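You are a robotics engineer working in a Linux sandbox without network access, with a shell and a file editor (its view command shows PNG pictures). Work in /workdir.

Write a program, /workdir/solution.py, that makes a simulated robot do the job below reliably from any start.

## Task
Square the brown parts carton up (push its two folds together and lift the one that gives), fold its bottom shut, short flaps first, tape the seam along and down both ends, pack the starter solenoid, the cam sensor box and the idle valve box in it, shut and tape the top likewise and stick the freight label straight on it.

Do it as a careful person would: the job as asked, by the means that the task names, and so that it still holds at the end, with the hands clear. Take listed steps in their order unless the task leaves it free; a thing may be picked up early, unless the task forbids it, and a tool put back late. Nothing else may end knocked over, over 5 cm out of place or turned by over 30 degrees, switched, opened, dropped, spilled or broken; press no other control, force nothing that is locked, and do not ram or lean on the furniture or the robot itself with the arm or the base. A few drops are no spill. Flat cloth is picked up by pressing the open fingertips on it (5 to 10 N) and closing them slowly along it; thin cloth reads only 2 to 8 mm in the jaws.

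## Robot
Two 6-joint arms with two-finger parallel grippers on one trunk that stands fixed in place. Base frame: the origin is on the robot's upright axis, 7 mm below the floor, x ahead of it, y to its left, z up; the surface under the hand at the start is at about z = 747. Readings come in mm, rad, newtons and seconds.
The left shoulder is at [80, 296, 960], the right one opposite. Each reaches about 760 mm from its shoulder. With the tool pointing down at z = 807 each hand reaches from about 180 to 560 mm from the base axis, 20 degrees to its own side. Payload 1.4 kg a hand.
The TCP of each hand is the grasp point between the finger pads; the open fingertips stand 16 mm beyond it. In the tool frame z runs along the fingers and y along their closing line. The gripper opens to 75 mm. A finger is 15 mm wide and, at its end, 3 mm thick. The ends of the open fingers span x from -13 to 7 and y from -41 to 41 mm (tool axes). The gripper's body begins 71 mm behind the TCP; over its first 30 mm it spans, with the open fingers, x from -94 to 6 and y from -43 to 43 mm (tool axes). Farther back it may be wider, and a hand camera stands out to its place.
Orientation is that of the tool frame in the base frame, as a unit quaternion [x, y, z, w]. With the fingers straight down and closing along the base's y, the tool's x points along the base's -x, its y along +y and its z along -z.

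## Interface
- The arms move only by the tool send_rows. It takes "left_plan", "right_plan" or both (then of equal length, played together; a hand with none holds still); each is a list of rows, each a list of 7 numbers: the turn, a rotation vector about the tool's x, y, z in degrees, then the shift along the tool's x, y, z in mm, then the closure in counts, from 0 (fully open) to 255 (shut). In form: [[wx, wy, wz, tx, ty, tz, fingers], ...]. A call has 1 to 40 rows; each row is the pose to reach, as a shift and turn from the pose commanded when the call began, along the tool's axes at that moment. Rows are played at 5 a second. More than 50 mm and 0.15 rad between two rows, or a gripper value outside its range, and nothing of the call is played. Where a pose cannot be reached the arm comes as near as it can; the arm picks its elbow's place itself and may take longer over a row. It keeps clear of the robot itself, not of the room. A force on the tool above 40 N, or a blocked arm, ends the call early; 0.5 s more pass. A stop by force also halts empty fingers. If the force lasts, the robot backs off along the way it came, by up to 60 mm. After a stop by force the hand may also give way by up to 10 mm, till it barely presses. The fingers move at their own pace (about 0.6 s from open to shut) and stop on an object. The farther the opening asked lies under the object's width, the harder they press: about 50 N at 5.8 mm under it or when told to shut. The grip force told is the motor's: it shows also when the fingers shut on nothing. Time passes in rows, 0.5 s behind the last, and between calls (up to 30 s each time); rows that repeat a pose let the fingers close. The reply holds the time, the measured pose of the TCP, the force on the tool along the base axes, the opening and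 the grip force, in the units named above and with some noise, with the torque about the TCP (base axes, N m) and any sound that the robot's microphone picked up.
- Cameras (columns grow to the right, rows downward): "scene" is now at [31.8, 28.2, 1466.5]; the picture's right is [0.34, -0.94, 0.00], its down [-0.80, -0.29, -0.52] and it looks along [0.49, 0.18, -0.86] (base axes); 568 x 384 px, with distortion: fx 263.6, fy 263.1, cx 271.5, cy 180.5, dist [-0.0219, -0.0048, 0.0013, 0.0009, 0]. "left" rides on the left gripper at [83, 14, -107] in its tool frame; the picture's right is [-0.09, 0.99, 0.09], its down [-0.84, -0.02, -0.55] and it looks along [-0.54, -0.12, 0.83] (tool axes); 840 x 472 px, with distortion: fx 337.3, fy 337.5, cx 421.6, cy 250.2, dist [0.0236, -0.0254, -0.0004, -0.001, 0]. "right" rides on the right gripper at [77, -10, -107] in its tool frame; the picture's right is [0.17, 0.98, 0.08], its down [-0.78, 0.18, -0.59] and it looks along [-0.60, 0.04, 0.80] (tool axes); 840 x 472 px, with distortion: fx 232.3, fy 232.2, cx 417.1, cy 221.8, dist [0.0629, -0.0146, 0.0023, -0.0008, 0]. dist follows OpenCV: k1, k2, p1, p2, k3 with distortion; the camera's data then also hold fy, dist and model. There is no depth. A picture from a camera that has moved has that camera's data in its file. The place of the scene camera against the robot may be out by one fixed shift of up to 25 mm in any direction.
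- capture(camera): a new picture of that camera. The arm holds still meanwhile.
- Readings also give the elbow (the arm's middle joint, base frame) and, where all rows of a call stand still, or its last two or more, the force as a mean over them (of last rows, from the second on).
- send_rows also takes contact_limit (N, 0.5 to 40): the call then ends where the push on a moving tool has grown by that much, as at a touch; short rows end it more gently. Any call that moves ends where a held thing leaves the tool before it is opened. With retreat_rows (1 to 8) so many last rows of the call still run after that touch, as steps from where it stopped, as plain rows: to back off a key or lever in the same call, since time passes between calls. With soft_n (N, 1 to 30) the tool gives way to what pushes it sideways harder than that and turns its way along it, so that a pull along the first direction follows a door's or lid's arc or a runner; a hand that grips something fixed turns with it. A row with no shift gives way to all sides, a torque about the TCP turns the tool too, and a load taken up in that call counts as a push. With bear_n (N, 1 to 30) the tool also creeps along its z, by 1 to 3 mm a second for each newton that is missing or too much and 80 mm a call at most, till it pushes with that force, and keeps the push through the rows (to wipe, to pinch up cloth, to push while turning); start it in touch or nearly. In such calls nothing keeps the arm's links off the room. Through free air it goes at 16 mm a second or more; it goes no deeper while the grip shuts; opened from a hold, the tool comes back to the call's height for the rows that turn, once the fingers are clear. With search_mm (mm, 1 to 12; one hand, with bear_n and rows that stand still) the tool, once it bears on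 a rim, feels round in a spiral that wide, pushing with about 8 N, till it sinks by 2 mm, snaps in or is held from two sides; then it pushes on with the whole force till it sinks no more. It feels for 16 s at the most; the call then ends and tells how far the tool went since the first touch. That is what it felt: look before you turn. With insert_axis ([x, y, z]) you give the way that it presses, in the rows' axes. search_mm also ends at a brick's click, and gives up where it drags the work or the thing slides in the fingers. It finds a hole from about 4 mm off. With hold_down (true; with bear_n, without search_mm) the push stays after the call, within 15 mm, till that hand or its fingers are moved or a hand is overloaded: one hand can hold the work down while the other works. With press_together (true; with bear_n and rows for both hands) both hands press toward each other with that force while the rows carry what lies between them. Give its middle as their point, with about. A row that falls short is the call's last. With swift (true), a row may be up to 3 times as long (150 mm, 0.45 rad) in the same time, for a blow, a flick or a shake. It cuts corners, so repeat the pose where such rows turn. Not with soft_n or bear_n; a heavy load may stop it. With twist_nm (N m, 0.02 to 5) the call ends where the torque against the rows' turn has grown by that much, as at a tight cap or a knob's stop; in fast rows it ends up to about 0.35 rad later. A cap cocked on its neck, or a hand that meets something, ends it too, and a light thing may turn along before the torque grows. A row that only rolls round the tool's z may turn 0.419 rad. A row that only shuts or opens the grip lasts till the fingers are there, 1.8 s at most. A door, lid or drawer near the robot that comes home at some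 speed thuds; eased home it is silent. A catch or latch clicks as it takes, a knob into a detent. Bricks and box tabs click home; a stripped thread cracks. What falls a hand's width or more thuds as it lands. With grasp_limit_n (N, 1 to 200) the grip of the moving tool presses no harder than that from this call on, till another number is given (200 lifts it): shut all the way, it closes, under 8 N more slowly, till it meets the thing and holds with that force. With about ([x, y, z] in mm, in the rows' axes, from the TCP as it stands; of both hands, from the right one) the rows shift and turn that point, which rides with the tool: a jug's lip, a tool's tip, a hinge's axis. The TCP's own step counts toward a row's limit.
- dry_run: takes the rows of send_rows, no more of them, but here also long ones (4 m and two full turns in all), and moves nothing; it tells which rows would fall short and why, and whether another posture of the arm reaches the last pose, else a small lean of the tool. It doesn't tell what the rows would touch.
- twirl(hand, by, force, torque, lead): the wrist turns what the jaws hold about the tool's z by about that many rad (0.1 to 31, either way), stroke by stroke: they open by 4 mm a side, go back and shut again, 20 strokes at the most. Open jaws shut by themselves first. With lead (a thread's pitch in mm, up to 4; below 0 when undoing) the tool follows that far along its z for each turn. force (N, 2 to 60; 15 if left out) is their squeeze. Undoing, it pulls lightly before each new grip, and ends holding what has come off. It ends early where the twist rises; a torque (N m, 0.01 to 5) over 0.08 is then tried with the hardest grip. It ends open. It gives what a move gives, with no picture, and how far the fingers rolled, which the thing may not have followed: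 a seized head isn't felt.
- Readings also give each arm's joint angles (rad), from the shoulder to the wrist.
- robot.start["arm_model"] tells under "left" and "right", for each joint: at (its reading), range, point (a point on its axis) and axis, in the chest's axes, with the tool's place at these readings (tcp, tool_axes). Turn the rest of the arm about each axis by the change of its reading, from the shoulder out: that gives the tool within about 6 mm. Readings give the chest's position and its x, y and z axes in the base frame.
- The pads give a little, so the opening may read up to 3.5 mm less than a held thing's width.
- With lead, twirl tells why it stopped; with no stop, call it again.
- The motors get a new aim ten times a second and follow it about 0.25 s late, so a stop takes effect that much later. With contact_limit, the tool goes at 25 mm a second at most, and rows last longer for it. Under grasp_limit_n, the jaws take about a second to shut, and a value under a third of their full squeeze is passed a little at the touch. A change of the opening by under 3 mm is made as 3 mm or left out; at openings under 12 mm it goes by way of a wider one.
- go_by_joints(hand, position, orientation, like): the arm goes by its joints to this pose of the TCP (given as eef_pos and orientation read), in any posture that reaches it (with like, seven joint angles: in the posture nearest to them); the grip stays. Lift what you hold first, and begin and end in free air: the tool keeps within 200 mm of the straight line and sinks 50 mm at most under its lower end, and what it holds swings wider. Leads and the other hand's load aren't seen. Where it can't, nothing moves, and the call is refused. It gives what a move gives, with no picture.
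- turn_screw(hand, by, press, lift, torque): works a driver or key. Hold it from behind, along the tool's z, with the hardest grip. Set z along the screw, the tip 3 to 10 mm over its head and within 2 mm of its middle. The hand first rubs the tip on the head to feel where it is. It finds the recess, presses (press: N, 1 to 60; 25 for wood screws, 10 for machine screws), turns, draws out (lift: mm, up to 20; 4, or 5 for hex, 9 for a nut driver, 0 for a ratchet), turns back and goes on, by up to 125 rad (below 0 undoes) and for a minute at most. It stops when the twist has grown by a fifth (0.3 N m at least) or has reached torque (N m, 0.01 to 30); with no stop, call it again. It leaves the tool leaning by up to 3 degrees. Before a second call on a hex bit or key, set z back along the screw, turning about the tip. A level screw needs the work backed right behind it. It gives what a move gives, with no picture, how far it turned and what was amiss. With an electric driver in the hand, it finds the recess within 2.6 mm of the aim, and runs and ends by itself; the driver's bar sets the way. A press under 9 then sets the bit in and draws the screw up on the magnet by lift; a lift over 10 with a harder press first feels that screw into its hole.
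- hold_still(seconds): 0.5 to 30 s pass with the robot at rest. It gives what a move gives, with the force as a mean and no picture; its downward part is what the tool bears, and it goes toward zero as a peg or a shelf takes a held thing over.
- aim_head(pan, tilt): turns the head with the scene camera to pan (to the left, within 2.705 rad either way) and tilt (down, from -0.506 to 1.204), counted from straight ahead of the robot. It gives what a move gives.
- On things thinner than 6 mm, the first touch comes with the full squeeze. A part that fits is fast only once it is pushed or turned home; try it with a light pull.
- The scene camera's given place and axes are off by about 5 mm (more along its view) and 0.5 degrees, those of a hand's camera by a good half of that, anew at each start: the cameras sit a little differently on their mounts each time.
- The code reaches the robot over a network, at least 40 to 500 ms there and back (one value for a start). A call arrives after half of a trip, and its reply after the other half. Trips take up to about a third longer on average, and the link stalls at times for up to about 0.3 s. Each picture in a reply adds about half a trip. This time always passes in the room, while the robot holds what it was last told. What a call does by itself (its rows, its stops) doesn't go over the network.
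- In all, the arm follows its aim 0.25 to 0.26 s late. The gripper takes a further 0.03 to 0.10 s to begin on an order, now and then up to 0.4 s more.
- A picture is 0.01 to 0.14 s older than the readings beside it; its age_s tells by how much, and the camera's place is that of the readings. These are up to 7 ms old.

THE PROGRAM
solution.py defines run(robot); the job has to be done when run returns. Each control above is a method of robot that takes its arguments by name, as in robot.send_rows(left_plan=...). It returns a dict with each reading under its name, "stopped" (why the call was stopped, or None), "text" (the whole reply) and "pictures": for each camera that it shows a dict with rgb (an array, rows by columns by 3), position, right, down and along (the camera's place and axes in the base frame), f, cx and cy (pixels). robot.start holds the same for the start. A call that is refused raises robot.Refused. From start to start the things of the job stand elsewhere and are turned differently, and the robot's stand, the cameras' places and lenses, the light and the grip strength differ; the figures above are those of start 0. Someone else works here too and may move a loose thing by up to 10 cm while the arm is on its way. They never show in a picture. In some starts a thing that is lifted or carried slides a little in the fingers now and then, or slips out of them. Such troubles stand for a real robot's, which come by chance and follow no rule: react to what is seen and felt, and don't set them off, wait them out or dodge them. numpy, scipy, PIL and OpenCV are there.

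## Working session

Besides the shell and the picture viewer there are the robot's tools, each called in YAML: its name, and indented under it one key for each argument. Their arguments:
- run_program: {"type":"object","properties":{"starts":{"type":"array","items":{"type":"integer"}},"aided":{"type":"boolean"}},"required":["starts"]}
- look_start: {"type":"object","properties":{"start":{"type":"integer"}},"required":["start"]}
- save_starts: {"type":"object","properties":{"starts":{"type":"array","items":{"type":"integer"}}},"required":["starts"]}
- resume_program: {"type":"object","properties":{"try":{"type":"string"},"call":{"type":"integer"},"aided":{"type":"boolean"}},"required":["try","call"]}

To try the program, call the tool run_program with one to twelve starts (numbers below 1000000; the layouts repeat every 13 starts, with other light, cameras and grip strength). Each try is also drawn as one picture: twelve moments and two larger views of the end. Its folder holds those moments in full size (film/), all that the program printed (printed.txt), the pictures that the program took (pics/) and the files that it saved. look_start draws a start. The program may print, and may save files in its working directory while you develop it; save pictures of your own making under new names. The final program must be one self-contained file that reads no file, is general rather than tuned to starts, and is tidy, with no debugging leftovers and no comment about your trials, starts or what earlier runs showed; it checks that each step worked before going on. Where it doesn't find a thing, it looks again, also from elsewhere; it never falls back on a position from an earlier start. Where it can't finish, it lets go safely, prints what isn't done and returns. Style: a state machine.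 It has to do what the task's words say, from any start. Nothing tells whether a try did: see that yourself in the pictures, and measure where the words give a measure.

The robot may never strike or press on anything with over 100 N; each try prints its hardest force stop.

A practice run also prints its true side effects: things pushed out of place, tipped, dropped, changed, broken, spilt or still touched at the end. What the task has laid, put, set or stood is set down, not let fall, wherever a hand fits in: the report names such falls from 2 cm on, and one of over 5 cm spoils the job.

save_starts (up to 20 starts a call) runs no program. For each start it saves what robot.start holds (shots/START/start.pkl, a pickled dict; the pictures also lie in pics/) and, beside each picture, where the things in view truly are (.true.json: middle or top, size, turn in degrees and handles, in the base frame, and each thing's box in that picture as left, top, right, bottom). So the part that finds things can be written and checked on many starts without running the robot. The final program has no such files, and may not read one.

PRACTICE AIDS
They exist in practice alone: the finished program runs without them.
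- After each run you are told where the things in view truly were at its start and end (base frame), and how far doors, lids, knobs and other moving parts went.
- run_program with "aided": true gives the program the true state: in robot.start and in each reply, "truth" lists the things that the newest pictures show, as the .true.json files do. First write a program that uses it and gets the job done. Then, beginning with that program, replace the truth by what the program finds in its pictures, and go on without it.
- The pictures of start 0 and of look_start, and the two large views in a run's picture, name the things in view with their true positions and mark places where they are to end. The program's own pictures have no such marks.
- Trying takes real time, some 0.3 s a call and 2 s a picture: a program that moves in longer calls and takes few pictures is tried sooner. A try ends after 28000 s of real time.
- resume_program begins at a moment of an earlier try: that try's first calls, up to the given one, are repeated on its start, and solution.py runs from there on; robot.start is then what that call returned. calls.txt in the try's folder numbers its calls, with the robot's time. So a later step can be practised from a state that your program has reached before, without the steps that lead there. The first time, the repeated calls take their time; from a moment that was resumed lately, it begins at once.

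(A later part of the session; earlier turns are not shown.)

```bash
cd /workdir; cat dev/see.py dev/job.py
```

```text
CORNERS = np.array([[x, y, z] for x in (-0.5, 0.5) for y in (-0.5, 0.5) for z in (-0.5, 0.5)])
EDGE_POINTS = np.array([[a + s * (b - a), a + (s + 0.02) * (b - a)] for i, a in enumerate(CORNERS) for b in CORNERS[:i]
                        if np.abs(a - b).sum() == 1 for s in np.linspace(0.06, 0.92, 9)])


def chroma(rgb):
    """Colour without brightness: the logarithms of red over green and of green over blue."""
    logs = np.log(np.asarray(rgb, np.float32) + 6)
    return logs[..., :2] - logs[..., 1:]


def likeness(view, colour, ground):
    """A map that is 1 where the picture has that chroma and falls to 0 at the chroma of the ground."""
    d = chroma(cv2.GaussianBlur(view.rgb.astype(np.float32), (0, 0), 0.7)) - ground
    axis = (colour - ground) / np.sum((colour - ground) ** 2)
    along, aside = d @ axis, d @ vec(-axis[1], axis[0])
    return (np.clip(along, 0, 1) * np.clip(2 - 2.5 * np.abs(aside), 0, 1)).astype(np.float32)


def silhouette(view, hulls, scale=1):
    mask = np.zeros((scale * view.h, scale * view.w), np.uint8)
    for points in hulls:
        px = view.project(points.reshape(-1, 3))
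        px = px[px[:, 0] > -9e3]
        if len(px) > 2:
            cv2.fillConvexPoly(mask, cv2.convexHull(np.round(scale * (px + 0.5) - 0.5).astype(np.int32)), 1)
    return mask


def pick(image, px, border=0):
    px = px.astype(np.float32)
    return cv2.remap(image, px[..., 0], px[..., 1], cv2.INTER_LINEAR, borderValue=border)


def box_edges(boxes):
    return [apply(T, EDGE_POINTS * size) for T, size in boxes]


def outline_matches(view, likely, solids, reach):
    """For the edge points on the solids' outline: their numbers, normals and the nearest step in the map."""
    px = view.project(np.concatenate(solids))
    run = px[:, 1] - px[:, 0]
    length = np.linalg.norm(run, axis=1)
    px, normal = px[:, 0], run[:, ::-1] * [1, -1] / (length[:, None] + 1e-9)
    sides = pick(silhouette(view, solids, 3).astype(np.float32),
                 3 * (px[:, None] + normal[:, None] * [[-0.7], [0.7]] + 0.5) - 0.5, np.nan)
    normal *= np.sign(sides[:, :1] - sides[:, 1:])
    on = np.flatnonzero((np.abs(sides[:, 0] - sides[:, 1]) > 0.9) & (length > 0.08))
    if not len(on):
        return on, normal[on], px[on], 0
    steps = np.arange(-reach - 3, reach + 3.1, 0.25)
    profile = pick(likely, px[on, None] + normal[on, None] * steps[:, None], np.nan)
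    seen = ~np.isnan(profile).any(1)
    taps = np.linspace(-3, 3, 25)
    taps = -taps * np.exp(-taps ** 2 / 3)
    fall = np.lib.stride_tricks.sliding_window_view(np.nan_to_num(profile), 25, 1) @ taps / taps[:12].sum()
    best = np.argmax(fall * (1 - 0.3 * (steps[12:-12] / reach) ** 2), 1)
    good = seen & (fall.max(1) > 0.25) & (best > 0) & (best < fall.shape[1] - 1)
    return on[good], normal[on[good]], (px[on] + normal[on] * steps[12:-12][best, None])[good], int(seen.sum())


def fit_outline(maps, shape, x, spread, reaches=(12, 7, 4, 2.5)):
    """Fits shape(x), a list of convex solids, to maps of (view, likeness). Also gives the share of it that fits."""
    prior, share = np.array(x, float), 0.0
    for reach in reaches:
        found = [outline_matches(view, likely, shape(x), reach) for view, likely in maps]

        def residuals(x):
            points = np.concatenate(shape(x))[:, 0]
            return np.concatenate([((view.project(points[on]) - target) * normal).sum(1)
                                   for (view, _), (on, normal, target, _) in zip(maps, found)])

        if sum(len(f[0]) for f in found) < 8:
            return prior, 0.0
        x = refine(residuals, x, spread, 4, prior, reach / 4)
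        share = np.sum(np.abs(residuals(x)) < 1.2) / sum(f[3] for f in found)
    return x, share


def best_rectangle(score, grid, size, yaws, rim):
    """The place and yaw at which a rectangle is fullest of `score` against a rim round it."""
    step = grid[0, 0, 0] - grid[1, 0, 0]
    n = int((math.hypot(*size) / 2 + 1.5 * rim) / step)
    offsets = -step * np.dstack([*np.mgrid[-n:n + 1, -n:n + 1], np.zeros((2 * n + 1, 2 * n + 1))])
    best = (-1e9,)
    for yaw in yaws:
        out = (np.abs(offsets @ rot(UP, yaw))[..., :2] - np.asarray(size) / 2).max(-1)
        inner, outer = out < 0, (out >= 0) & (out < rim)
        fit = cv2.filter2D(score, -1, inner / inner.sum() - outer / outer.sum(), borderType=cv2.BORDER_CONSTANT)
        _, value, _, (col, row) = cv2.minMaxLoc(fit)
        best = max(best, (value, *grid[row, col, :2], yaw))
    return best[0], vec(*best[1:])


def find_flat_carton(view, table):
    """The flat carton's place (x, y, yaw of its front wall), how well it fits, and the chroma of card and bench."""
    grid = level_grid(190, 740, -560, 260, table + 6, 4.0)
    colours = chroma(cv2.GaussianBlur(view.sample(grid), (0, 0), 1))
    tint = colours.sum(-1)
    _, (x, y, yaw) = best_rectangle(np.clip(tint - np.percentile(tint, 20), 0, 0.5), grid,
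                                    (LENGTH + WIDTH, HEIGHT + 2 * FLAP), range(-150, -30, 3), 20)
    out = (np.abs((grid - vec(x, y, 0)) @ rot(UP, yaw))[..., :2] - [(LENGTH + WIDTH) / 2, HEIGHT / 2 + FLAP]).max(-1)
    card, bench = np.median(colours[out < -15], 0), np.median(colours[(out > 10) & (out < 60)], 0)
    start = vec(x - WIDTH / 2 * cosd(yaw), y - WIDTH / 2 * sind(yaw), yaw)
    place, share = fit_outline([(view, likeness(view, card, bench))],
                               lambda p: box_edges(carton_boxes(lying(table, *p, 2), square=2)), start, (20, 20, 5))
    return place, share, card, bench


def hidden_by_arms(rig, view):
    """The pixels that the arms may cover."""
    mask, eye = np.zeros((view.h, view.w), np.uint8), view.T[:3, 3]
    ring = np.column_stack([cosd(np.arange(0, 360, 30)), sind(np.arange(0, 360, 30)), np.zeros(12)])
    for hand, arm in rig.arms.items():
        balls = [b for b in arm_balls(arm, rig.joints(hand), tool_balls(arm)) if np.linalg.norm(b[:3] - eye) > b[3] + 45]
        mask |= silhouette(view, [b[:3] + (b[3] + 9) * ring @ frame(b[:3] - eye, view.T[:3, 1]).T for b in balls])
    return mask > 0


def card_map(rig, view, tints):
    return view, np.where(hidden_by_arms(rig, view), np.nan, likeness(view, *tints)).astype(np.float32)


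def fit_carton(maps, carton, loose=25.0, square=0.0, bottom=0.0, top=0.0):
    """The carton where the maps show it on the bench; the numbers say how far each of its measures may be off."""
    spread = np.r_[loose, loose, loose / 3, square, np.broadcast_to(bottom, 4), np.broadcast_to(top, 4)]
    free = spread > 0

    def changed(x):
        d = np.zeros(12)
        d[free] = x
        return Carton(carton.shifted(*d[:3]), carton.square + d[3], carton.bottom + d[4:8], carton.top + d[8:])

    x, share = fit_outline(maps, lambda x: box_edges(changed(x).boxes()), np.zeros(free.sum()), spread[free])
    return changed(x), share
TIP = vec(-1, 0, 16)


def behind_tips(width=0.0):
    balls = hand_balls(width)
    return balls[balls[:, 2] < -5]


def fingertip_way(rig, hand, frames, shapes, direction, spread=50.0, keep=None):
    """Tool poses that carry the shut fingertips with `frames` and leave most room, the carton being `shapes` there.

    The arm stays on the outer side of the plane `keep`, given as a point and a normal."""
    R = attitudes(direction, spread)
    ways = np.array(frames)[None] @ tip_at(np.zeros(3), R, TIP)[:, None]
    spare = np.minimum(leeway(rig, hand, ways, ("carton", "arm"), 0.0), 30)
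    good = np.flatnonzero(spare > 0)
    if not len(good):
        raise Failed(f"the {hand} hand cannot reach the carton")
    for k, boxes in enumerate(shapes):
        spare[good] = np.minimum(spare[good], 4 * box_gap(moved(ways[good, k], behind_tips()), boxes) + 12)
    if keep is not None:
        balls = arm_balls(rig.arms[hand], rig.arms[hand].joints(ways[good])[0], BODY_BALLS)
        spare[good] = np.minimum(spare[good], 2 * ((balls[..., :3] - keep[0]) @ keep[1] - balls[..., 3]).min((1, 2)))
    best = np.argmax(spare + 20 * R[:, :, 2] @ unit(direction))
    log('way', hand, round(spare[best]), R[best][:, 2], R[best][:, 0])
    return ways[best]


def relook(rig, carton, tints, **free):
    maps = [card_map(rig, snap(rig, 'c'), tints)]
    guesses = [carton] + [Carton(carton.K, w, carton.bottom, carton.top) for w in (55, 70, 85) if free.get("square")]
    found, share = max((fit_carton(maps, guess, **free) for guess in guesses), key=lambda fit: fit[1])
    found, share = fit_carton(maps, found, **free)
    log('seen', I(found.K[:3, 3]), round(heading(found.K[:3, 0])), 'moved', I((found.K - carton.K)[:3, 3]), round(found.square), I(found.bottom), I(found.top), round(share, 2), angles(rig.robot))
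    carton.__dict__.update(found.__dict__)
    rig.room["carton"] = carton.boxes()


def flap_pinches(carton, end, sides=range(4)):
    """Tool poses, in the carton's axes, that pinch a flap by its free edge, and the room that each leaves."""
    angles = carton.bottom if end > 0 else carton.top
    G = np.array([hinge(np.eye(4), side, end, carton.square) @ turn(Y, -angles[side])
                  @ pose([0, s * ((WIDTH, LENGTH)[side % 2] / 2 - 34), FLAP - 14], rot(X, lean) @ frame(-UP, face * X))
                  for side in sides for s in np.linspace(-1, 1, 7) for lean in range(-60, 61, 10) for face in (1, -1)])
    room = box_gap(moved(np.stack([G, G @ pose(-45 * UP)], 1), hand_balls(40)), carton.boxes(np.eye(4))).min(1)
    return G[room > 3], room[room > 3]


def carry(rig, carton, goals, end, lift=45.0, hands=HANDS):
    """Pinches a flap and sets the carton down at the handiest of the goals."""
    G, room = flap_pinches(carton, end)
    back, up, best = pose(-45 * UP), pose(lift * UP), (0,)
    for hand in hands:
        def spare(K):
            return leeway(rig, hand, np.stack([K @ G @ back, K @ G, up @ K @ G], 1), ("carton", "arm"), 40)

        first = np.minimum(spare(carton.K), 3 * room)
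        for goal in goals:
            both = np.minimum(first, spare(goal))
            best = max(best, (both.max(), hand, goal, G[np.argmax(both)]), key=lambda b: b[0])
    if not best[0]:
        raise Failed("no flap of the carton is within reach")
    _, hand, goal, G = best
    arm = rig.arms[hand]
    log('carry', hand, round(best[0]), round(heading(goal[:3, 0])), I(G[:3, 3]), G[:3, 2])
    travel(rig, hand, carton.K @ G @ back, closure(40))
    rig.move(speed=80, **{hand: carton.K @ G})
    rig.grip(**{hand: SHUT}); state(rig, 'pinched', [hand])
    rig.move(**{hand: up @ carton.K @ G})
    points = np.concatenate(box_edges(carton.boxes(inv(G))))[::4, 0]
    arm.held, rig.room["carton"] = np.column_stack([points, np.full(len(points), 5.0)]), []
    travel(rig, hand, up @ goal @ G)
    rig.move(speed=60, rest=2, **{hand: goal @ G}); rig.look(); state(rig, 'down', [hand])
    rig.grip(**{hand: closure(40)})
    rig.move(**{hand: goal @ G @ back})
    carton.K = goal
    arm.held, rig.room["carton"] = arm.held[:0], carton.boxes()
    return hand


def outline_balls(boxes, radius=4.0):
    points = np.concatenate(box_edges(boxes))[::4, 0]
    return np.column_stack([points, np.full(len(points), radius)])


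def pinch_room(rig, hand, K, G, lift=45.0):
    ways = np.stack([K @ G @ pose(-45 * UP), K @ G, pose(lift * UP) @ K @ G], 1)
    return leeway(rig, hand, ways, ("carton", "arm"), 40)


def pushed(K, aside, length):
    """Where the lying carton gets when it is pushed along its own axis, `aside` of its middle."""
    swing = math.degrees(length * aside / 94.0 ** 2)
    return pose(K[:3, 3] - length * rot(UP, swing / 2) @ K[:3, 2], rot(UP, swing) @ K[:3, :3])


def nudge(rig, carton, goals):
    """Pushes the lying carton by its near edge to where a flap is easier to pinch. False if nothing is to be won."""
    G, room = flap_pinches(carton, 1)
    ends = {h: np.minimum(3 * room, np.max([pinch_room(rig, h, K, G) for K in goals], 0)) for h in HANDS}
    balls = outline_balls(carton.boxes(np.eye(4)))
    things = [box for name, boxes in rig.room.items() if name not in ("carton", "bench") for box in boxes]
    clear = min(box_gap(moved(carton.K, balls), things), 15)

    def worth(aside, length):
        K = pushed(carton.K, aside, length)
        if box_gap(moved(np.array([K, pushed(carton.K, aside, length / 2)]), balls), things).min() < clear:
            return -1e3
        return min(32, max(np.minimum(end[end > 5], pinch_room(rig, h, K, G[end > 5])).max(initial=-50)
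                           for h, end in ends.items() if (end > 5).any())) - 0.08 * length

    now = worth(0, 0)
    best, aside, length = max((worth(a, n), a, n) for a in (-85, -55, -25, 0) for n in range(12, 90, 12))
    log('nudge', round(now), round(best), aside, length)
    if now > 18 or best < now + 3:
        return False
    edge = apply(hinge(np.eye(4), 1, 1, carton.square), [-14, 0, FLAP + 5])
    edge[0] = np.clip(aside, edge[0] - 90, edge[0] + 90)
    Ks = [pushed(carton.K, aside, n) for n in np.linspace(0, length, 5)]
    points = [apply(Ks[0], edge + 18 * UP)] + [apply(K, edge) for K in Ks] + [apply(Ks[-1], edge + 18 * UP)]
    way = fingertip_way(rig, "left", pose(points), [carton.boxes(K) for K in Ks[:1] + Ks + Ks[-1:]], -UP, 36)
    travel(rig, "left", way[0], SHUT, rest=0)
    rig.move(speed=70, left=[*way[1:-1], *way[-2:]])
    carton.K = Ks[-1]
    rig.room["carton"] = carton.boxes()
    travel(rig, "left", PARK)
    return True


def flaps_of(carton, end):
    return carton.bottom if end > 0 else carton.top


def without_flap(carton, end, side):
    angles = [None if s == side else a for s, a in enumerate(flaps_of(carton, end))]
    return carton_boxes(carton.K, *((angles, carton.top) if end > 0 else (carton.bottom, angles)))


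def rest_angle(fold):
    return 0.6 * fold - 6


def bend(rig, carton, end, sides, folds=(54, 46)):
    """Pinches one of these flaps, twists the carton square by it, and breaks its crease. Gives the side."""
    best = (0,)
    for fold in folds:
        for side in sides:
            half = (WIDTH / 2 - 44, LENGTH / 2 - 19)[side % 2]
            places = np.array([pose([0, s, FLAP - 12], rot(X, lean) @ frame(-UP, face * X)) for face in (1, -1)
                               for s in np.linspace(-half, half, 7) for lean in range(-90, 91, 10)])
            start = flaps_of(carton, end)[side]
            stages = [(carton.square, start)] + [(89, max(angle, start)) for angle in np.linspace(0, fold, 4)]
            ways = np.array([hinge(carton.K, side, end, w) @ turn(Y, -a) for w, a in stages])[None] @ places[:, None]
            own = box_gap(moved(ways[:, 1:], hand_balls(14)), without_flap(carton, end, side)).min(1)
            own = np.minimum(own, box_gap(moved(ways[:, 0], hand_balls(40)), carton.boxes()))
            for hand in HANDS:
                spare = np.minimum(leeway(rig, hand, ways, ("carton", "arm"), 14), 3 * own)
                best = max(best, (spare.max(), hand, side, fold, ways[np.argmax(spare)]), key=lambda b: b[0])
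        if best[0] > 12:
            break
    if not best[0]:
        raise Failed("a flap is out of reach")
    _, hand, side, fold, way = best
    log('bend', hand, side, fold, round(best[0]), way[0][:3, 2])
    back = pose(-45 * UP)
    park(rig, OTHER[hand])
    travel(rig, hand, way[0] @ back, closure(40))
    rig.move(speed=80, **{hand: way[0]})
    rig.grip(**{hand: SHUT}); state(rig, 'pinched', [hand])
    press = (2.8, 5.0)[side % 2]
    rig.move(speed=90, rest=2, **{hand: [pushing(T, -share * press * UP, carton.K[:3, 3])
                                         for T, share in zip(way[1:], (0.35, 0.75, 0.95, 1))]})
    rig.look(hand); state(rig, 'bent', [hand]); snap(rig, 'bent')
    rig.move(speed=120, **{hand: [way[3], blend(way[2], way[3], 0.6)]})
    rig.grip(**{hand: closure(20)})
    rig.move(**{hand: rig.aim(hand) @ back})
    carton.square, flaps_of(carton, end)[side] = 88.0, rest_angle(fold)
    rig.room["carton"] = carton.boxes()
    park(rig, hand)
    return side


def park(rig, *hands):
    for hand in hands or HANDS:
        if np.abs(rig.joints(hand) - PARK).max() > 0.1:
            travel(rig, hand, PARK)


def tuck(rig, carton, end, side, reach=48.0):
    """Pushes a bent short flap down with one open finger; in the empty carton the jaws then over-fold it, so it stays."""
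    H, start = hinge(carton.K, side, end, carton.square), flaps_of(carton, end)[side]
    angles = np.r_[start - 22, np.linspace(start, 135 if end > 0 else 114, 7)]
    tips = np.array([apply(turn(Y, -a), [3, 0, reach]) for a in angles])
    tips = np.vstack([tips[0] + 45 * UP, tips])
    R = np.array([rot(X, lean) @ frame(-UP, face * X) for lean in range(-30, 31, 6) for face in (1, -1)])
    tools = np.concatenate([tip_at(s * Y + 39 * X, R, TIP) for s in range(-50, 51, 10)])
    ways = H @ pose(tips)[None] @ tools[:, None]
    own = box_gap(moved(ways, hand_balls(75)), without_flap(carton, end, side)).min(1)
    spare = {h: np.minimum(leeway(rig, h, ways, ("carton", "arm"), 75), 3 * own) for h in HANDS}
    hand = max(HANDS, key=lambda h: spare[h].max())
    if spare[hand].max() <= 0:
        raise Failed("a short flap is out of reach")
    way = ways[np.argmax(spare[hand])]
    log('tuck', hand, side, round(spare[hand].max()), way[0][:3, 2])
    park(rig, OTHER[hand])
    travel(rig, hand, way[0], OPEN, rest=0)
    keys = [pushing(T, -np.interp(a - start, (0, 30), (0, 5)) * UP, apply(H, tip)) for T, a, tip in zip(way[1:], angles, tips[1:])]
    rig.move(speed=70, rest=2, **{hand: keys}); rig.look(hand); state(rig, 'push', [hand])
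    for width in (55, 38, 24) if end > 0 else ():
        depth = math.sqrt(reach ** 2 - min(width - 7, 34) ** 2)
        T = pose(H[:3, :3] @ (vec(3 - width / 2, 0, -depth) - tips[-1] - 39 * X)) @ way[-1]
        rig.move(speed=60, rest=2, grips={hand: closure(width)}, **{hand: pushing(T, -3 * UP)})
    rig.robot.hold_still(seconds=HOLD.pop())
    rig.move(speed=70, grips={hand: closure(50 if end > 0 else 75)}, **{hand: [way[-1], way[-3], pose(70 * UP) @ way[-3]]}); rig.look(hand); state(rig, 'off', [hand])
    flaps_of(carton, end)[side] = rest_angle(157 if end > 0 else 114)
    rig.room["carton"] = carton.boxes()
    park(rig, hand)
```

```bash
cd /workdir; cat dev/gun.py dev/clamp.py dev/pack.py dev/top.py
```

```text
ROLLER, ROLLER_RADIUS = vec(149, -51, 0), 12.5
GUN_WEIGHT, GUN_MIDDLE = 4.4, vec(22, -5, -3)
GUN_BALLS = np.array([[x, -16, 0, 17] for x in range(-135, -20, 22)]
                     + [[43.5 + 30 * cosd(a), 10.5 + 30 * sind(a), 0, 28] for a in range(0, 360, 45)]
                     + [[105, -30, 0, 22], [*ROLLER, ROLLER_RADIUS]], float)


def gun_grasp(along, tilt, face):
    """The tool's pose in the gun's axes; with face 1 the hand's camera is on the roller's side."""
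    return pose([along, -16, 0], rot(Y, -tilt) @ frame(-UP, -face * Y))


def gun_at(S, along, up, lean):
    """The gun's pose with its roller at a place in the seam's axes S (x the way of travel) and its handle leaning."""
    R = rot(Y, lean) @ np.column_stack([-UP, -X, Y])
    return S @ pose(vec(along, 0, up) - R @ ROLLER, R)


def gun_boxes(A):
    return [(A @ pose([-82, -16, 0]), (134, 24, 40)), (A @ pose([43.5, 10.5, -2]), (109, 109, 54)),
            (A @ pose([125, -35, -2]), (74, 58, 54))]


def gun_way(rig, places, face, tilts):
    """The best grasp that takes the gun from the bench at all these places, and the room that it leaves."""
    choices = [(along, tilt) for along in (-32, -45, -58, -71) for tilt in tilts]
    G = np.array([gun_grasp(along, tilt, face) for along, tilt in choices])
    ways = np.stack([pose(lift * UP) @ A @ G for A in places for lift in (10, 60)], 1)
    own = box_gap(moved(G, hand_balls(45)), gun_boxes(np.eye(4))[1:])
    spare = np.minimum(leeway(rig, "right", ways, ("gun", "arm"), 50), np.minimum(2.5 * own, 22))
    best = np.argmax(spare + [0.05 * along - 0.05 * abs(tilt) for along, tilt in choices]); log('gun way', choices[best], spare[best])
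    return G[best], spare[best]


def lift_gun(rig, A, G):
    travel(rig, "right", pose(60 * UP) @ A @ G, closure(55), rest=0)
    rig.move(speed=80, rest=2, right=A @ G)
    rig.grip(right=SHUT); state(rig, 'gripped', ['right'])
    rig.arms["right"].take(moved(inv(G), GUN_BALLS), GUN_WEIGHT, apply(inv(G), GUN_MIDDLE))
    rig.room["gun"] = []


def drop_gun(rig, B, G):
    rig.move(speed=80, rest=2, right=B @ G)
    rig.grip(right=closure(55))
    rig.move(right=pose(60 * UP) @ B @ G)
    rig.arms["right"].take()
    rig.room["gun"] = gun_boxes(B)


def move_gun(rig, A, B):
    """Moves the gun on the bench from A to B."""
    G, _ = gun_way(rig, [A, B], -1, range(-30, 46, 15))
    lift_gun(rig, A, G)
    rig.move(right=[pose(15 * UP) @ T @ G for T in (A, B)])
    drop_gun(rig, B, G)


def seam(rig, carton, end):
    """Axes on the middle of the shut face, x along the seam toward the left."""
    along = carton.K[:3, 0] * np.sign(carton.K[1, 0])
    return pose(carton.K[:3, 3] + (HEIGHT / 2 + 2) * UP, rot(UP, heading(along)))


END, OVER = LENGTH / 2 + 2 + ROLLER_RADIUS, ROLLER_RADIUS
WALL_PUSH, SEAM_PUSH = 5.0, 8.5
# Places that a stroke passes: the roller along and over the seam, and the handle's lean.
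FIRST_HALF = ((-165, -48, 12), (-END, -48, 12), (-END, 30, 20), (-108, OVER, 35), (-45, OVER, 35))
SECOND_HALF = ((85, OVER, 45), (END, 26, 54), (END, -10, 54), (END, -60, 54), (160, -50, 50), (175, 60, 45))


def flap_hold(S, along, up, tilt=52.0):
    """The left hand astride the seam, its fingers' sloped edges on both long flaps."""
    return S @ tip_at(vec(along, 0, up), rot(Y, tilt) @ frame(-UP, -Y), TIP)


def steadying(rig, S, G):
    """Where the left fingertips best hold the carton down while the last end is taped, and the room that leaves."""
    left, right = rig.arms["left"], rig.arms["right"]
    stroke = np.array([gun_at(S, *place) @ G for place in SECOND_HALF])
    swept = arm_balls(right, right.joints(stroke)[0], np.vstack([hand_balls(22), moved(inv(G), GUN_BALLS)]))
    R = attitudes(-UP, 62, 15, 30)
    tools = np.concatenate([tip_at(apply(S, [a, b, 0]), R, TIP) for a in (-50, -20, 10) for b in (-55, -30)])
    q, margin = left.joints(tools)
    spare = np.minimum(100 * margin, 4 * (moved(tools, behind_tips()) @ vec(0, 0, 1, -1) - S[2, 3]).min(1) + 12)
    good = spare > 0
    spare[good] = np.minimum(spare[good], ball_gap(arm_balls(left, q[good], hand_balls(0)), swept.reshape(-1, 4)))
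    best = np.argmax(np.minimum(spare, 22) - 0.2 * np.linalg.norm(moved(tools, np.r_[TIP, 0][None])[:, 0, :3] - S[:3, 3], axis=1))
    return tools[best], spare[best]


def stroke_room(rig, S, G):
    """The least room that the arms have while they tape the seam S with the gun gripped at G."""
    left, right = rig.arms["left"], rig.arms["right"]
    things = [box for name, boxes in rig.room.items() if name not in ("carton", "gun") for box in boxes]
    q, margin = right.joints(np.array([gun_at(S, *place) @ G for place in FIRST_HALF + SECOND_HALF]))
    swept = arm_balls(right, q, np.vstack([hand_balls(22), moved(inv(G), GUN_BALLS)]))
    holds = np.array([flap_hold(S, *place) for place in ((45, 3, 34), (45, 0), (100, 3), (155, 70), (45, 85))])
    holding = arm_balls(left, left.joints(holds)[0], hand_balls(50))
    parts = (100 * margin.min(), box_gap(swept, things).min(), leeway(rig, "left", holds[None], ("carton", "gun", "arm"), 50)[0],
             ball_gap(holding[[0, 0, 1, 1, 2]], swept[:5]).min() - 15)
    return parts


class Stroke:
    """One strip of tape: up the far end, along the seam S and down the near end, the gun gripped at G."""

    def __init__(self, rig, S, G):
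        self.rig, self.S, self.G = rig, S, G
        self.hold = None
        self.broken = False

    def roller(self):
        return apply(inv(self.S) @ self.rig.tool("right") @ inv(self.G), ROLLER)

    def key(self, along, up, lean, ahead=0.0, down=0.0):
        A = gun_at(self.S, along, up, lean)
        return pushing(A @ self.G, ahead * self.S[:3, 0] - down * UP, apply(A, ROLLER))

    def press(self, T, down, ahead=0.0):
        return pushing(T, ahead * self.S[:3, 0] - down * UP, apply(T, TIP))

    def go(self, *keys):
        """Moves the roller while the left hand, if it holds the carton, pushes back. True if tape was heard to run."""
        ways = {"right": [self.key(*key) for key in keys]}
        if self.hold is not None:
            ways["left"] = [self.press(self.hold, 17, -0.9 * (*key, 0)[3]) for key in keys]
        if self.rig.move(speed=70, rest=2, **ways):
            raise Failed("the tape gun's stroke was stopped")
        self.broken |= "snap" in self.rig.heard; log(self.rig.robot.n, I(keys[-1]), I(self.roller()), I(apply(inv(self.S) @ self.rig.tool('left'), TIP)), self.rig.heard)
        return "rip" in self.rig.heard

    def settle(self, along, up, lean):
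        """Brings the roller to a place in free air against the joints' friction; gives the place to ask for."""
        asked = vec(along, 0, up)
        for _ in range(3):
            miss = (vec(along, 0, up) - self.roller()) * [1, 0, 1]
            if np.abs(miss).max() < 2.5:
                break
            asked += np.clip(miss, -8, 8)
            self.go((asked[0], asked[2], lean))
        return asked[0], asked[2]

    def shut_flaps(self):
        rig = self.rig
        travel(rig, "right", self.key(*FIRST_HALF[0])[0], rest=0)
        travel(rig, "left", flap_hold(self.S, 45, 85), OPEN, rest=0)
        for up, width, force in ((45, 75, 2), (25, 64, 8), (0, 50, 15)):
            self.hold = flap_hold(self.S, 45, up)
            rig.move(speed=70, grips={"left": closure(width)}, left=self.press(self.hold, force))

    def up_the_far_end(self):
        self.hold = flap_hold(self.S, 45, 3, 34)
        self.go(FIRST_HALF[0])
        if not self.go((-END, -48, 12), (-END, -48, 12, WALL_PUSH)):
            raise Failed("the tape does not stick to the far end")
        self.go((-END, -25, 12, WALL_PUSH))
        for up in (0, 8):
            if self.go((-END, up, 12, WALL_PUSH)):
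                break
        wall = self.roller()[0] - 2
        self.S = self.S @ pose((wall + END) * X)
        self.go((-END - 5, up, 12))
        self.hold = flap_hold(self.S, 45, 0)
        self.go((-END - 5, 32, 22), (-109, 30, 35))

    def along_the_seam(self):
        rig = self.rig
        for edge in (-108, -104, -100):
            along, _ = self.settle(edge, 26, 35)
            if self.go((along, OVER + 4, 35), (along, OVER, 35, 0, 5.5)) and self.roller()[2] > 5:
                break
            self.go((-END - 8, 0, 30), (-END - 5, 32, 30), (edge + 4, 30, 35))
        else:
            raise Failed("the roller finds no hold on the seam")
        self.go((along + 6, OVER, 35, 0.5, SEAM_PUSH), (-75, OVER, 35, 1, SEAM_PUSH))
        self.hold = None
        rig.move(speed=80, right=self.key(-45, OVER, 35, 1, SEAM_PUSH),
                 left=[self.press(flap_hold(self.S, *place), force) for *place, force in ((100, 3, 10), (130, 12, 0), (155, 70, 0))])
        park(rig, "left")
        self.go((85, OVER, 45, 1, SEAM_PUSH))

    def down_the_near_end(self):
        rig = self.rig
        T, _ = steadying(rig, self.S, self.G)
        travel(rig, "left", pose(35 * UP) @ T, SHUT)
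        rig.move(speed=100, left=[T, self.press(T, 15)])
        self.hold = T
        asked = 85
        for edge in (106, 110):
            asked += edge - self.roller()[0]
            if self.go((asked, OVER, 50, 1, 6.5)) and self.roller()[0] > 102:
                break
        self.go((108, OVER + 4, 50), (110, 28, 52), (END + 9, 26, 54), (END + 7, -6, 54))
        for edge in (-7, -12, -17):
            _, up = self.settle(END + 6, edge, 54)
            if self.go((END, up, 54), (END, up, 54, -WALL_PUSH)) and self.roller()[2] < 0:
                break
            self.go((END + 8, up, 54))
        self.go((END, -58, 54, -WALL_PUSH))
        broken = self.broken
        self.go((END, -58, 54), *SECOND_HALF[-2:])
        self.broken, self.hold = broken, None
        rig.move(left=[T, pose(35 * UP) @ T])
        park(rig, "left")
def clamp_way(rig, hand, Ks, rolls, point):
    """Tool poses that keep the fingertips at a point of a long wall while the carton rolls through the poses Ks.

    The fingers stay nearly level, as they hold best so, and may slant anew at each step: dynamic programming finds
    the series that leaves the arm most room. Gives that room, too."""
    out = SIDE[hand] * np.sign(Ks[0][1, 1]) * Y
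    faces = np.array([pose(apply(K, point + (WIDTH / 2 + CARD + 2) * out), rot(UP, heading(K[:3, :3] @ out))) for K in Ks])
    faces = np.concatenate([faces[:1] @ pose(18 * X), faces, faces[-1:] @ pose(18 * X)])
    rolls = SIDE[hand] * np.r_[rolls[0], rolls, rolls[-1]]
    R = attitudes(-X, 33, 8, 15).reshape(-1, 24, 3, 3)
    R = R[np.abs(R[:, 0, 2, 2]) < 0.22]
    change = np.linalg.norm(R[:, None, 0, :, 2] - R[:, 0, :, 2], axis=2)
    change = np.where(change > 0.2, 1e9, 0.1 * change ** 2)
    R = np.swapaxes(R, 0, 1)[:, None] @ rot(UP, -rolls)[:, None]
    tools = faces[:, None] @ tip_at(np.zeros(3), R, TIP)
    spare = leeway(rig, hand, tools.reshape(-1, 1, 4, 4), ("carton", "arm"), 0.0).reshape(tools.shape[:3])
    cost = np.exp(-np.clip(spare, -30, 25) / 5) + 0.01 * R[..., 0, 2]
    total, before = cost[:, 0], []
    for k in range(1, len(rolls)):
        steps = total[:, None] + change
        before.append(steps.argmin(2))
        total = steps.min(2) + cost[:, k]
    start, last = np.unravel_index(total.argmin(), total.shape)
    path = [last]
    for came_from in before[::-1]:
        path.insert(0, came_from[start, path[0]])
    steps = np.arange(len(rolls))
    return tools[start, steps, path], spare[start, steps, path].min()


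def roll_plan(rig, carton, angle, x, y, yaw):
    """How the carton is raised, rolled about its cross axis and set down at x, y: its poses, the hands', their room."""
    corners = np.concatenate([apply(T, CORNERS * size) for T, size in carton.boxes(np.eye(4))])
    axis, Ks = carton.K[:3, 1] * np.sign(carton.K[1, 1]), []
    point = vec(0, 0, -30) - 8 * np.sign(angle) * np.cross(axis, UP) @ carton.K[:3, :3]
    shares = np.r_[0, np.linspace(0, 1, 1 + abs(angle) // 18), 1]
    for k, share in enumerate(shares):
        R = rot(UP, share * (yaw + 90 - heading(axis))) @ rot(axis, share * angle) @ carton.K[:3, :3]
        place = carton.K[:2, 3] + share * (vec(x, y) - carton.K[:2, 3])
        Ks.append(pose([*place, rig.table + 14 * (0 < k < len(shares) - 1) - (corners @ R[2]).min()], R))
    found = {h: clamp_way(rig, h, Ks, 0.9 * angle * shares, point) for h in HANDS}
    return Ks, {h: way for h, (way, _) in found.items()}, min(room for _, room in found.values())


def roll_over(rig, carton, Ks, ways, force=6.0):
    """Takes the carton between the fingertips and leads it through the poses Ks."""
    for hand in HANDS:
        travel(rig, hand, ways[hand][0], SHUT, rest=0)
    keys = {h: [pushing(T, -force * SIDE[h] * np.sign(K[1, 1]) * K[:3, 1] + 1.3 * (0 < k < len(Ks) - 1) * UP, apply(T, TIP))
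                for k, (T, K) in enumerate(zip(ways[h][1:], Ks))] for h in HANDS}

    def rep(tag):
        snap(rig, 'cl')
        log(tag, *[I(apply(rig.tool(h), TIP) - apply(rig.aim(h), TIP)) + I(rig.force(h)) for h in HANDS], I(Ks[tag - 1][:3, 3]), I(rig.robot.truth['carton']['centre']))
    rig.move(speed=70, **{h: [ways[h][1], keys[h][0]] for h in HANDS})
    for a in range(1, len(Ks), 2):
        rig.move(speed=110, **{h: keys[h][a:a + 2] for h in HANDS}); rep(min(a + 2, len(Ks)))
    rig.move(speed=50, **{h: list(ways[h][-2:]) for h in HANDS})
    carton.K = Ks[-1]
    rig.room["carton"] = carton.boxes()
    park(rig)


def upright(rig, x, y, yaw):
    return pose([x, y, rig.table + HEIGHT / 2 + 2], rot(UP, yaw) @ rot(X, 180))


def drag(rig, carton, goal, down=7.0):
    """Slides the shut carton over the bench by the open fingertips on its top."""
    R = np.array([rot(UP, roll) @ rot(Y, tilt) @ frame(-UP, Y) for roll in range(0, 360, 15) for tilt in range(-30, 31, 10)])
    tools = tip_at((HEIGHT / 2 + 2) * UP, R, TIP)
    level = [pose(K[:3, 3], rot(UP, heading(K[:3, 0]))) for K in (carton.K, goal)]
    frames = np.array([blend(*level, s) for s in np.linspace(0, 1, 5)])
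    ways = frames[None] @ tools[:, None]
    spare = {h: np.minimum(leeway(rig, h, ways, ("carton", "arm"), 75), 30) - 20 * R[:, 2, 2] - 20 for h in HANDS}
    hand = max(HANDS, key=lambda h: spare[h].max())
    if spare[hand].max() <= 0:
        raise Failed("the carton's top is out of reach")
    way, up = ways[np.argmax(spare[hand])], pose(35 * UP); log('drag', hand, spare[hand].max(), way[0][:3, 2])
    ahead = 0.25 * (down + 1.5) * unit(goal[:3, 3] - carton.K[:3, 3])
    travel(rig, hand, up @ way[0], OPEN, rest=0)
    rig.move(speed=80, rest=2, **{hand: [way[0], pushing(way[0], -down * UP)]
                                  + [pushing(T, ahead - down * UP) for T in way[1:]]}); state(rig, 'dragged', [hand])
    rig.move(speed=80, **{hand: [way[-1], up @ way[-1]]})
    carton.K = goal
    rig.room["carton"] = carton.boxes()
    park(rig, hand)
class Part:
    """A thing to pack: its middle P (x along it), its size, the squeeze it takes and about what it weighs."""

    def __init__(self, name, size, squeeze, weight, bite):
        self.name, self.size, self.squeeze, self.weight, self.bite = name, vec(*size), squeeze, weight, bite
        self.P = None

    def boxes(self):
        return [(self.P, self.size)]

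    def balls(self):
        return outline_balls([(np.eye(4), self.size)], 0.0)

    def grasp(self, along, tilt):
        return pose(np.multiply.outer(along, X) + (self.size[2] / 2 - self.bite) * UP, rot(Y, tilt) @ frame(-UP, -Y))


def pick_room(rig, part, P, G):
    """The room that each grasp leaves at the part's place P, and which way round the part is best taken for it."""
    rooms = [leeway(rig, "left", np.stack([T @ G, pose(50 * UP) @ T @ G], 1), (part.name, "arm", "bench"), 75)
             for T in (P, P @ turn(UP, 180))]
    return np.max(rooms, 0), P @ turn(UP, 180 * np.argmax(rooms, 0))


def way_in(rig, carton, part, packed, takes):
    """A grasp that `takes` allows, the tool's poses from the part's seat up out of the carton, and their least room.

    The first two parts lie side by side at the far end, the last one before them. A beam search finds the way."""
    floor = pose([*carton.K[:2, 3], rig.table + 2 * CARD], rot(UP, heading(-np.sign(carton.K[0, 0]) * carton.K[:3, 0])))
    half, chance = part.size / 2, np.random.default_rng(0)
    boxes = carton_boxes(carton.K, (None,) * 4, carton.top) + [box for other in packed for box in other.boxes()]
    hand, load = hand_balls(part.size[1] + 8), part.balls() - [0, 0, 0, 3]

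    def room(P, G):
        gap = box_gap(np.concatenate([moved(P @ G, hand), moved(P, load)], 1), boxes)
        return 6 + np.minimum(np.minimum(3 * gap, 150 * rig.margin("left", P @ G)), 45)

    low, high = (((-60, 34, 0, -26, 0), (-42, 48, 12, 0, 18)),
                 ((-60, -44, 0, -26, -18), (-42, -24, 26, 4, 4)),
                 ((94 - half[0], -20, -6, 6, -4), (110 - half[0], 20, 14, 32, 16)))[len(packed)]
    u, v, along, tilt, lean = chance.uniform(low, high, (3000, 5)).T
    G = part.grasp(along, -tilt)
    P = floor @ pose(np.column_stack([u, v, half[2] * cosd(lean) + half[1] * np.abs(sind(lean))]),
                     rot(UP, chance.uniform(-5, 5, len(u))) @ rot(X, lean))
    least = room(P, G)
    keep = np.argsort(-least)[:200]
    ways, G, least = P[keep, None], G[keep], np.minimum(least[keep], takes(G[keep]))
    cost = np.exp(-least / 6)
    for _ in range(14):
        keep = np.repeat(np.argsort(cost)[:25], 40)
        last, step = ways[keep, -1], chance.uniform(-1, 1, (len(keep), 5))
        P = pose(last[:, :3, 3] + step[:, :3] * [7, 5, 0] + 13.5 * UP,
                 rot(X, 4 * step[:, 2]) @ rot(Y, 5 * step[:, 3]) @ rot(UP, 2 * step[:, 4]) @ last[:, :3, :3])
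        now, ahead = room(P, G[keep]), room(pose(25 * UP) @ P, G[keep])
        ways, G, least = np.concatenate([ways[keep], P[:, None]], 1), G[keep], np.minimum(least[keep], now)
        cost = cost[keep] + np.exp(-now / 6) + 0.1 * np.exp(-ahead / 12) + 0.003 * (step ** 2).sum(1)
    best = np.argmin(cost); log('way', I(room(ways[best], G[best])), I(apply(inv(floor), ways[best, 0, :3, 3])), ((ways[best] @ G[best])[[0, -1], :3, 2]).ravel())
    return G[best], ways[best] @ G[best], least[best]


def pick_up(rig, part, P, G):
    """Grips the part, which lies at P, and lifts it. False if it is not in the jaws then."""
    rig.move(speed=80, rest=2, left=P @ G)
    rig.grip(rows=7, options={"grasp_limit_n": part.squeeze}, left=SHUT); state(rig, 'gripped', ['left'])
    rig.arms["left"].take(moved(inv(G), part.balls()), part.weight, apply(inv(G), np.zeros(3)))
    rig.room[part.name] = []
    rig.move(speed=100, rest=3, left=pose(60 * UP) @ P @ G); state(rig, 'lifted', ['left']); snap(rig, 'held', 'left')
    return abs(rig.opening("left") - part.size[1]) < 10


def let_go(rig, part):
    rig.arms["left"].take()
    rig.move(speed=60, rest=2, left=pushing(rig.aim("left"), -0.5 * UP)); state(rig, 'down', ['left']); snap(rig, 'in')
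    rig.grip(rows=3, options={"grasp_limit_n": 200}, left=closure(rig.opening("left") + 11))
def tow(rig, carton, goal, weight=10.0):
    """Slides the packed, open carton over the bench by a long flap."""
    G, room = flap_pinches(carton, -1, (1, 3))
    Ks, back = np.array([blend(carton.K, goal, s) for s in np.linspace(0, 1, 5)]), pose(-45 * UP)
    ways = np.concatenate([(Ks[0] @ G @ back)[:, None], Ks[None] @ G[:, None], (goal @ G @ back)[:, None]], 1)
    spare = {h: np.minimum(np.minimum(leeway(rig, h, ways, ("carton", "arm"), 40), 3 * room), 25) - 0.1 * np.abs(G[:, 0, 3])
             for h in HANDS}
    hand = max(HANDS, key=lambda h: spare[h].max())
    if spare[hand].max() <= 0:
        raise Failed("no long flap of the carton is within reach")
    way = ways[np.argmax(spare[hand])]; log('tow', hand, round(spare[hand].max()), I(G[np.argmax(spare[hand]), :3, 3]))
    travel(rig, hand, way[0], closure(40))
    rig.move(speed=80, **{hand: way[1]})
    rig.grip(**{hand: SHUT})
    pull = 0.25 * weight * unit(goal[:3, 3] - carton.K[:3, 3])
    rig.move(speed=80, rest=2, **{hand: [pushing(T, pull, K[:3, 3]) for T, K in zip(way[1:], Ks)]}); rig.look(); state(rig, 'towed', [hand])
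    rig.move(speed=80, **{hand: rig.tool(hand)})
    rig.grip(**{hand: closure(40)})
    rig.move(**{hand: rig.aim(hand) @ back})
    carton.K = goal
    rig.room["carton"] = carton.boxes()
    park(rig, hand)


def flap_pushes(rig, carton, hand, side, angles, aside, reach, direction):
    """Ways on which the shut fingertips push a top flap through those angles, and the room that each leaves."""
    tips = [apply(hinge(carton.K, side, -1) @ turn(Y, -a), [2, 0, reach]) + aside for a in angles]
    ways = pose(tips)[None] @ tip_at(np.zeros(3), attitudes(direction, 48, 8, 20), TIP)[:, None]
    spare = np.minimum(leeway(rig, hand, ways[:, ::3], ("carton", "arm"), 0.0), 25)
    ways, spare = ways[spare > 0], spare[spare > 0]
    for k, angle in enumerate(angles):
        top = np.where(np.arange(4) == side, max(angle, carton.top[side]), carton.top)
        spare = np.minimum(spare, 3 * box_gap(moved(ways[:, k], behind_tips()), carton_boxes(carton.K, (None,) * 4, top)) + 6)
    return ways, spare + ways[:, 0, :3, 2] @ unit(direction)


def push_down(rig, carton, side, fold=114.0):
    """Pushes a bent short top flap down as far as the packed parts allow."""
    start = carton.top[side]
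    angles = np.r_[start - 24, np.linspace(start, fold, 6)]
    found = {h: flap_pushes(rig, carton, h, side, angles, 0, 56, -UP - 0.3 * hinge(carton.K, side, -1)[:3, 0]) for h in HANDS}
    hand = max(HANDS, key=lambda h: found[h][1].max(initial=0))
    ways, spare = found[hand]
    if spare.max(initial=0) <= 0:
        raise Failed("a short flap is out of reach")
    way = ways[np.argmax(spare)]; log('push_down', hand, round(spare.max()), way[0, :3, 2])
    travel(rig, hand, pose(40 * UP) @ way[0], SHUT, rest=0)
    rig.move(speed=70, rest=2, **{hand: [pushing(T, -np.interp(a - start, (0, 30), (0, 4)) * UP) for T, a in zip(way, angles)]}); rig.look(hand); state(rig, 'push', [hand])
    rig.robot.hold_still(seconds=HOLD.pop())
    rig.move(speed=90, **{hand: [way[-1], way[-3], pose(60 * UP) @ way[-3]]})
    carton.top[side] = rest_angle(fold)
    rig.room["carton"] = carton.boxes()
    park(rig, hand)


def latch(rig, carton):
    """The left hand holds both short top flaps down while the right folds the near long flap over them."""
    S = seam(rig, carton, -1)
    side = 1 if carton.K[:3, 1] @ S[:3, 1] > 0 else 3
    H, beside = hinge(carton.K, side, -1), S @ pose(-22 * Y)
    holds = [flap_hold(beside, -64, up, 48) for up in (80, 40, -9)]
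    angles = np.r_[-16, np.linspace(0, 88, 9)]
    tips = np.array([apply(H @ turn(Y, -a), [2, 0, FLAP - 16]) for a in angles]) - 60 * S[:3, 0]
    left, right = rig.arms["left"], rig.arms["right"]
    R = attitudes(-UP - S[:3, 1], 48, 8, 20)
    ways = pose(tips)[None] @ tip_at(np.zeros(3), R, TIP)[:, None]
    spare = np.minimum(leeway(rig, "right", ways[:, ::3], ("carton", "arm"), 0.0), 25)
    ways, spare = ways[spare > 0], spare[spare > 0]
    for k in (1, 5, 9):
        top = np.where(np.arange(4) == side, angles[k], (90, 0, 90, 0))
        spare = np.minimum(spare, 4 * box_gap(moved(ways[:, k], behind_tips()), carton_boxes(carton.K, (None,) * 4, top)) + 12)
    holding = arm_balls(left, left.joints(np.array(holds))[0], hand_balls(0)).reshape(-1, 4)
    spare = np.minimum(spare, ball_gap(arm_balls(right, right.joints(ways[:, 5])[0], BODY_BALLS), holding) - 20)
    log('latch', leeway(rig, 'left', np.array(holds)[:, None], ('carton', 'arm'), 0), spare.max(), ways[np.argmax(spare), 0, :3, 2] @ S[:3, :3])
    way = ways[np.argmax(spare)]
    keys = [pushing(T, -5.5 * min(1, a / 20) * (H @ turn(Y, -min(1.4 * a, 90)))[:3, 0], tip) for T, a, tip in zip(way[1:], angles[1:], tips[1:])]
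    travel(rig, "right", way[0], SHUT, rest=0)
    travel(rig, "left", holds[0], SHUT, rest=0)

    def rep(tag):
        snap(rig, 'l'); state(rig, tag)
    rig.move(speed=70, rest=2, left=[holds[1], pushing(holds[2], -4 * UP, S[:3, 3])]); rep('held')
    rig.move(speed=60, rest=2, right=keys[:5], left=[pushing(holds[2], -4 * UP - 0.4 * k[1][:3] * [1, 1, 0], S[:3, 3]) for k in keys[:5]]); rep('half')
    rig.move(speed=90, left=holds[::-1]); rep('left')
    park(rig, "left")
    rig.move(speed=60, rest=2, right=keys[5:]); rep('full')
    rig.move(speed=90, right=list(way[-2:1:-1]))
    carton.top[:] = np.where(np.arange(4) == side, rest_angle(88), (86, 0, 86, 0))
    rig.room["carton"] = carton.boxes()
    park(rig)
    return side
```

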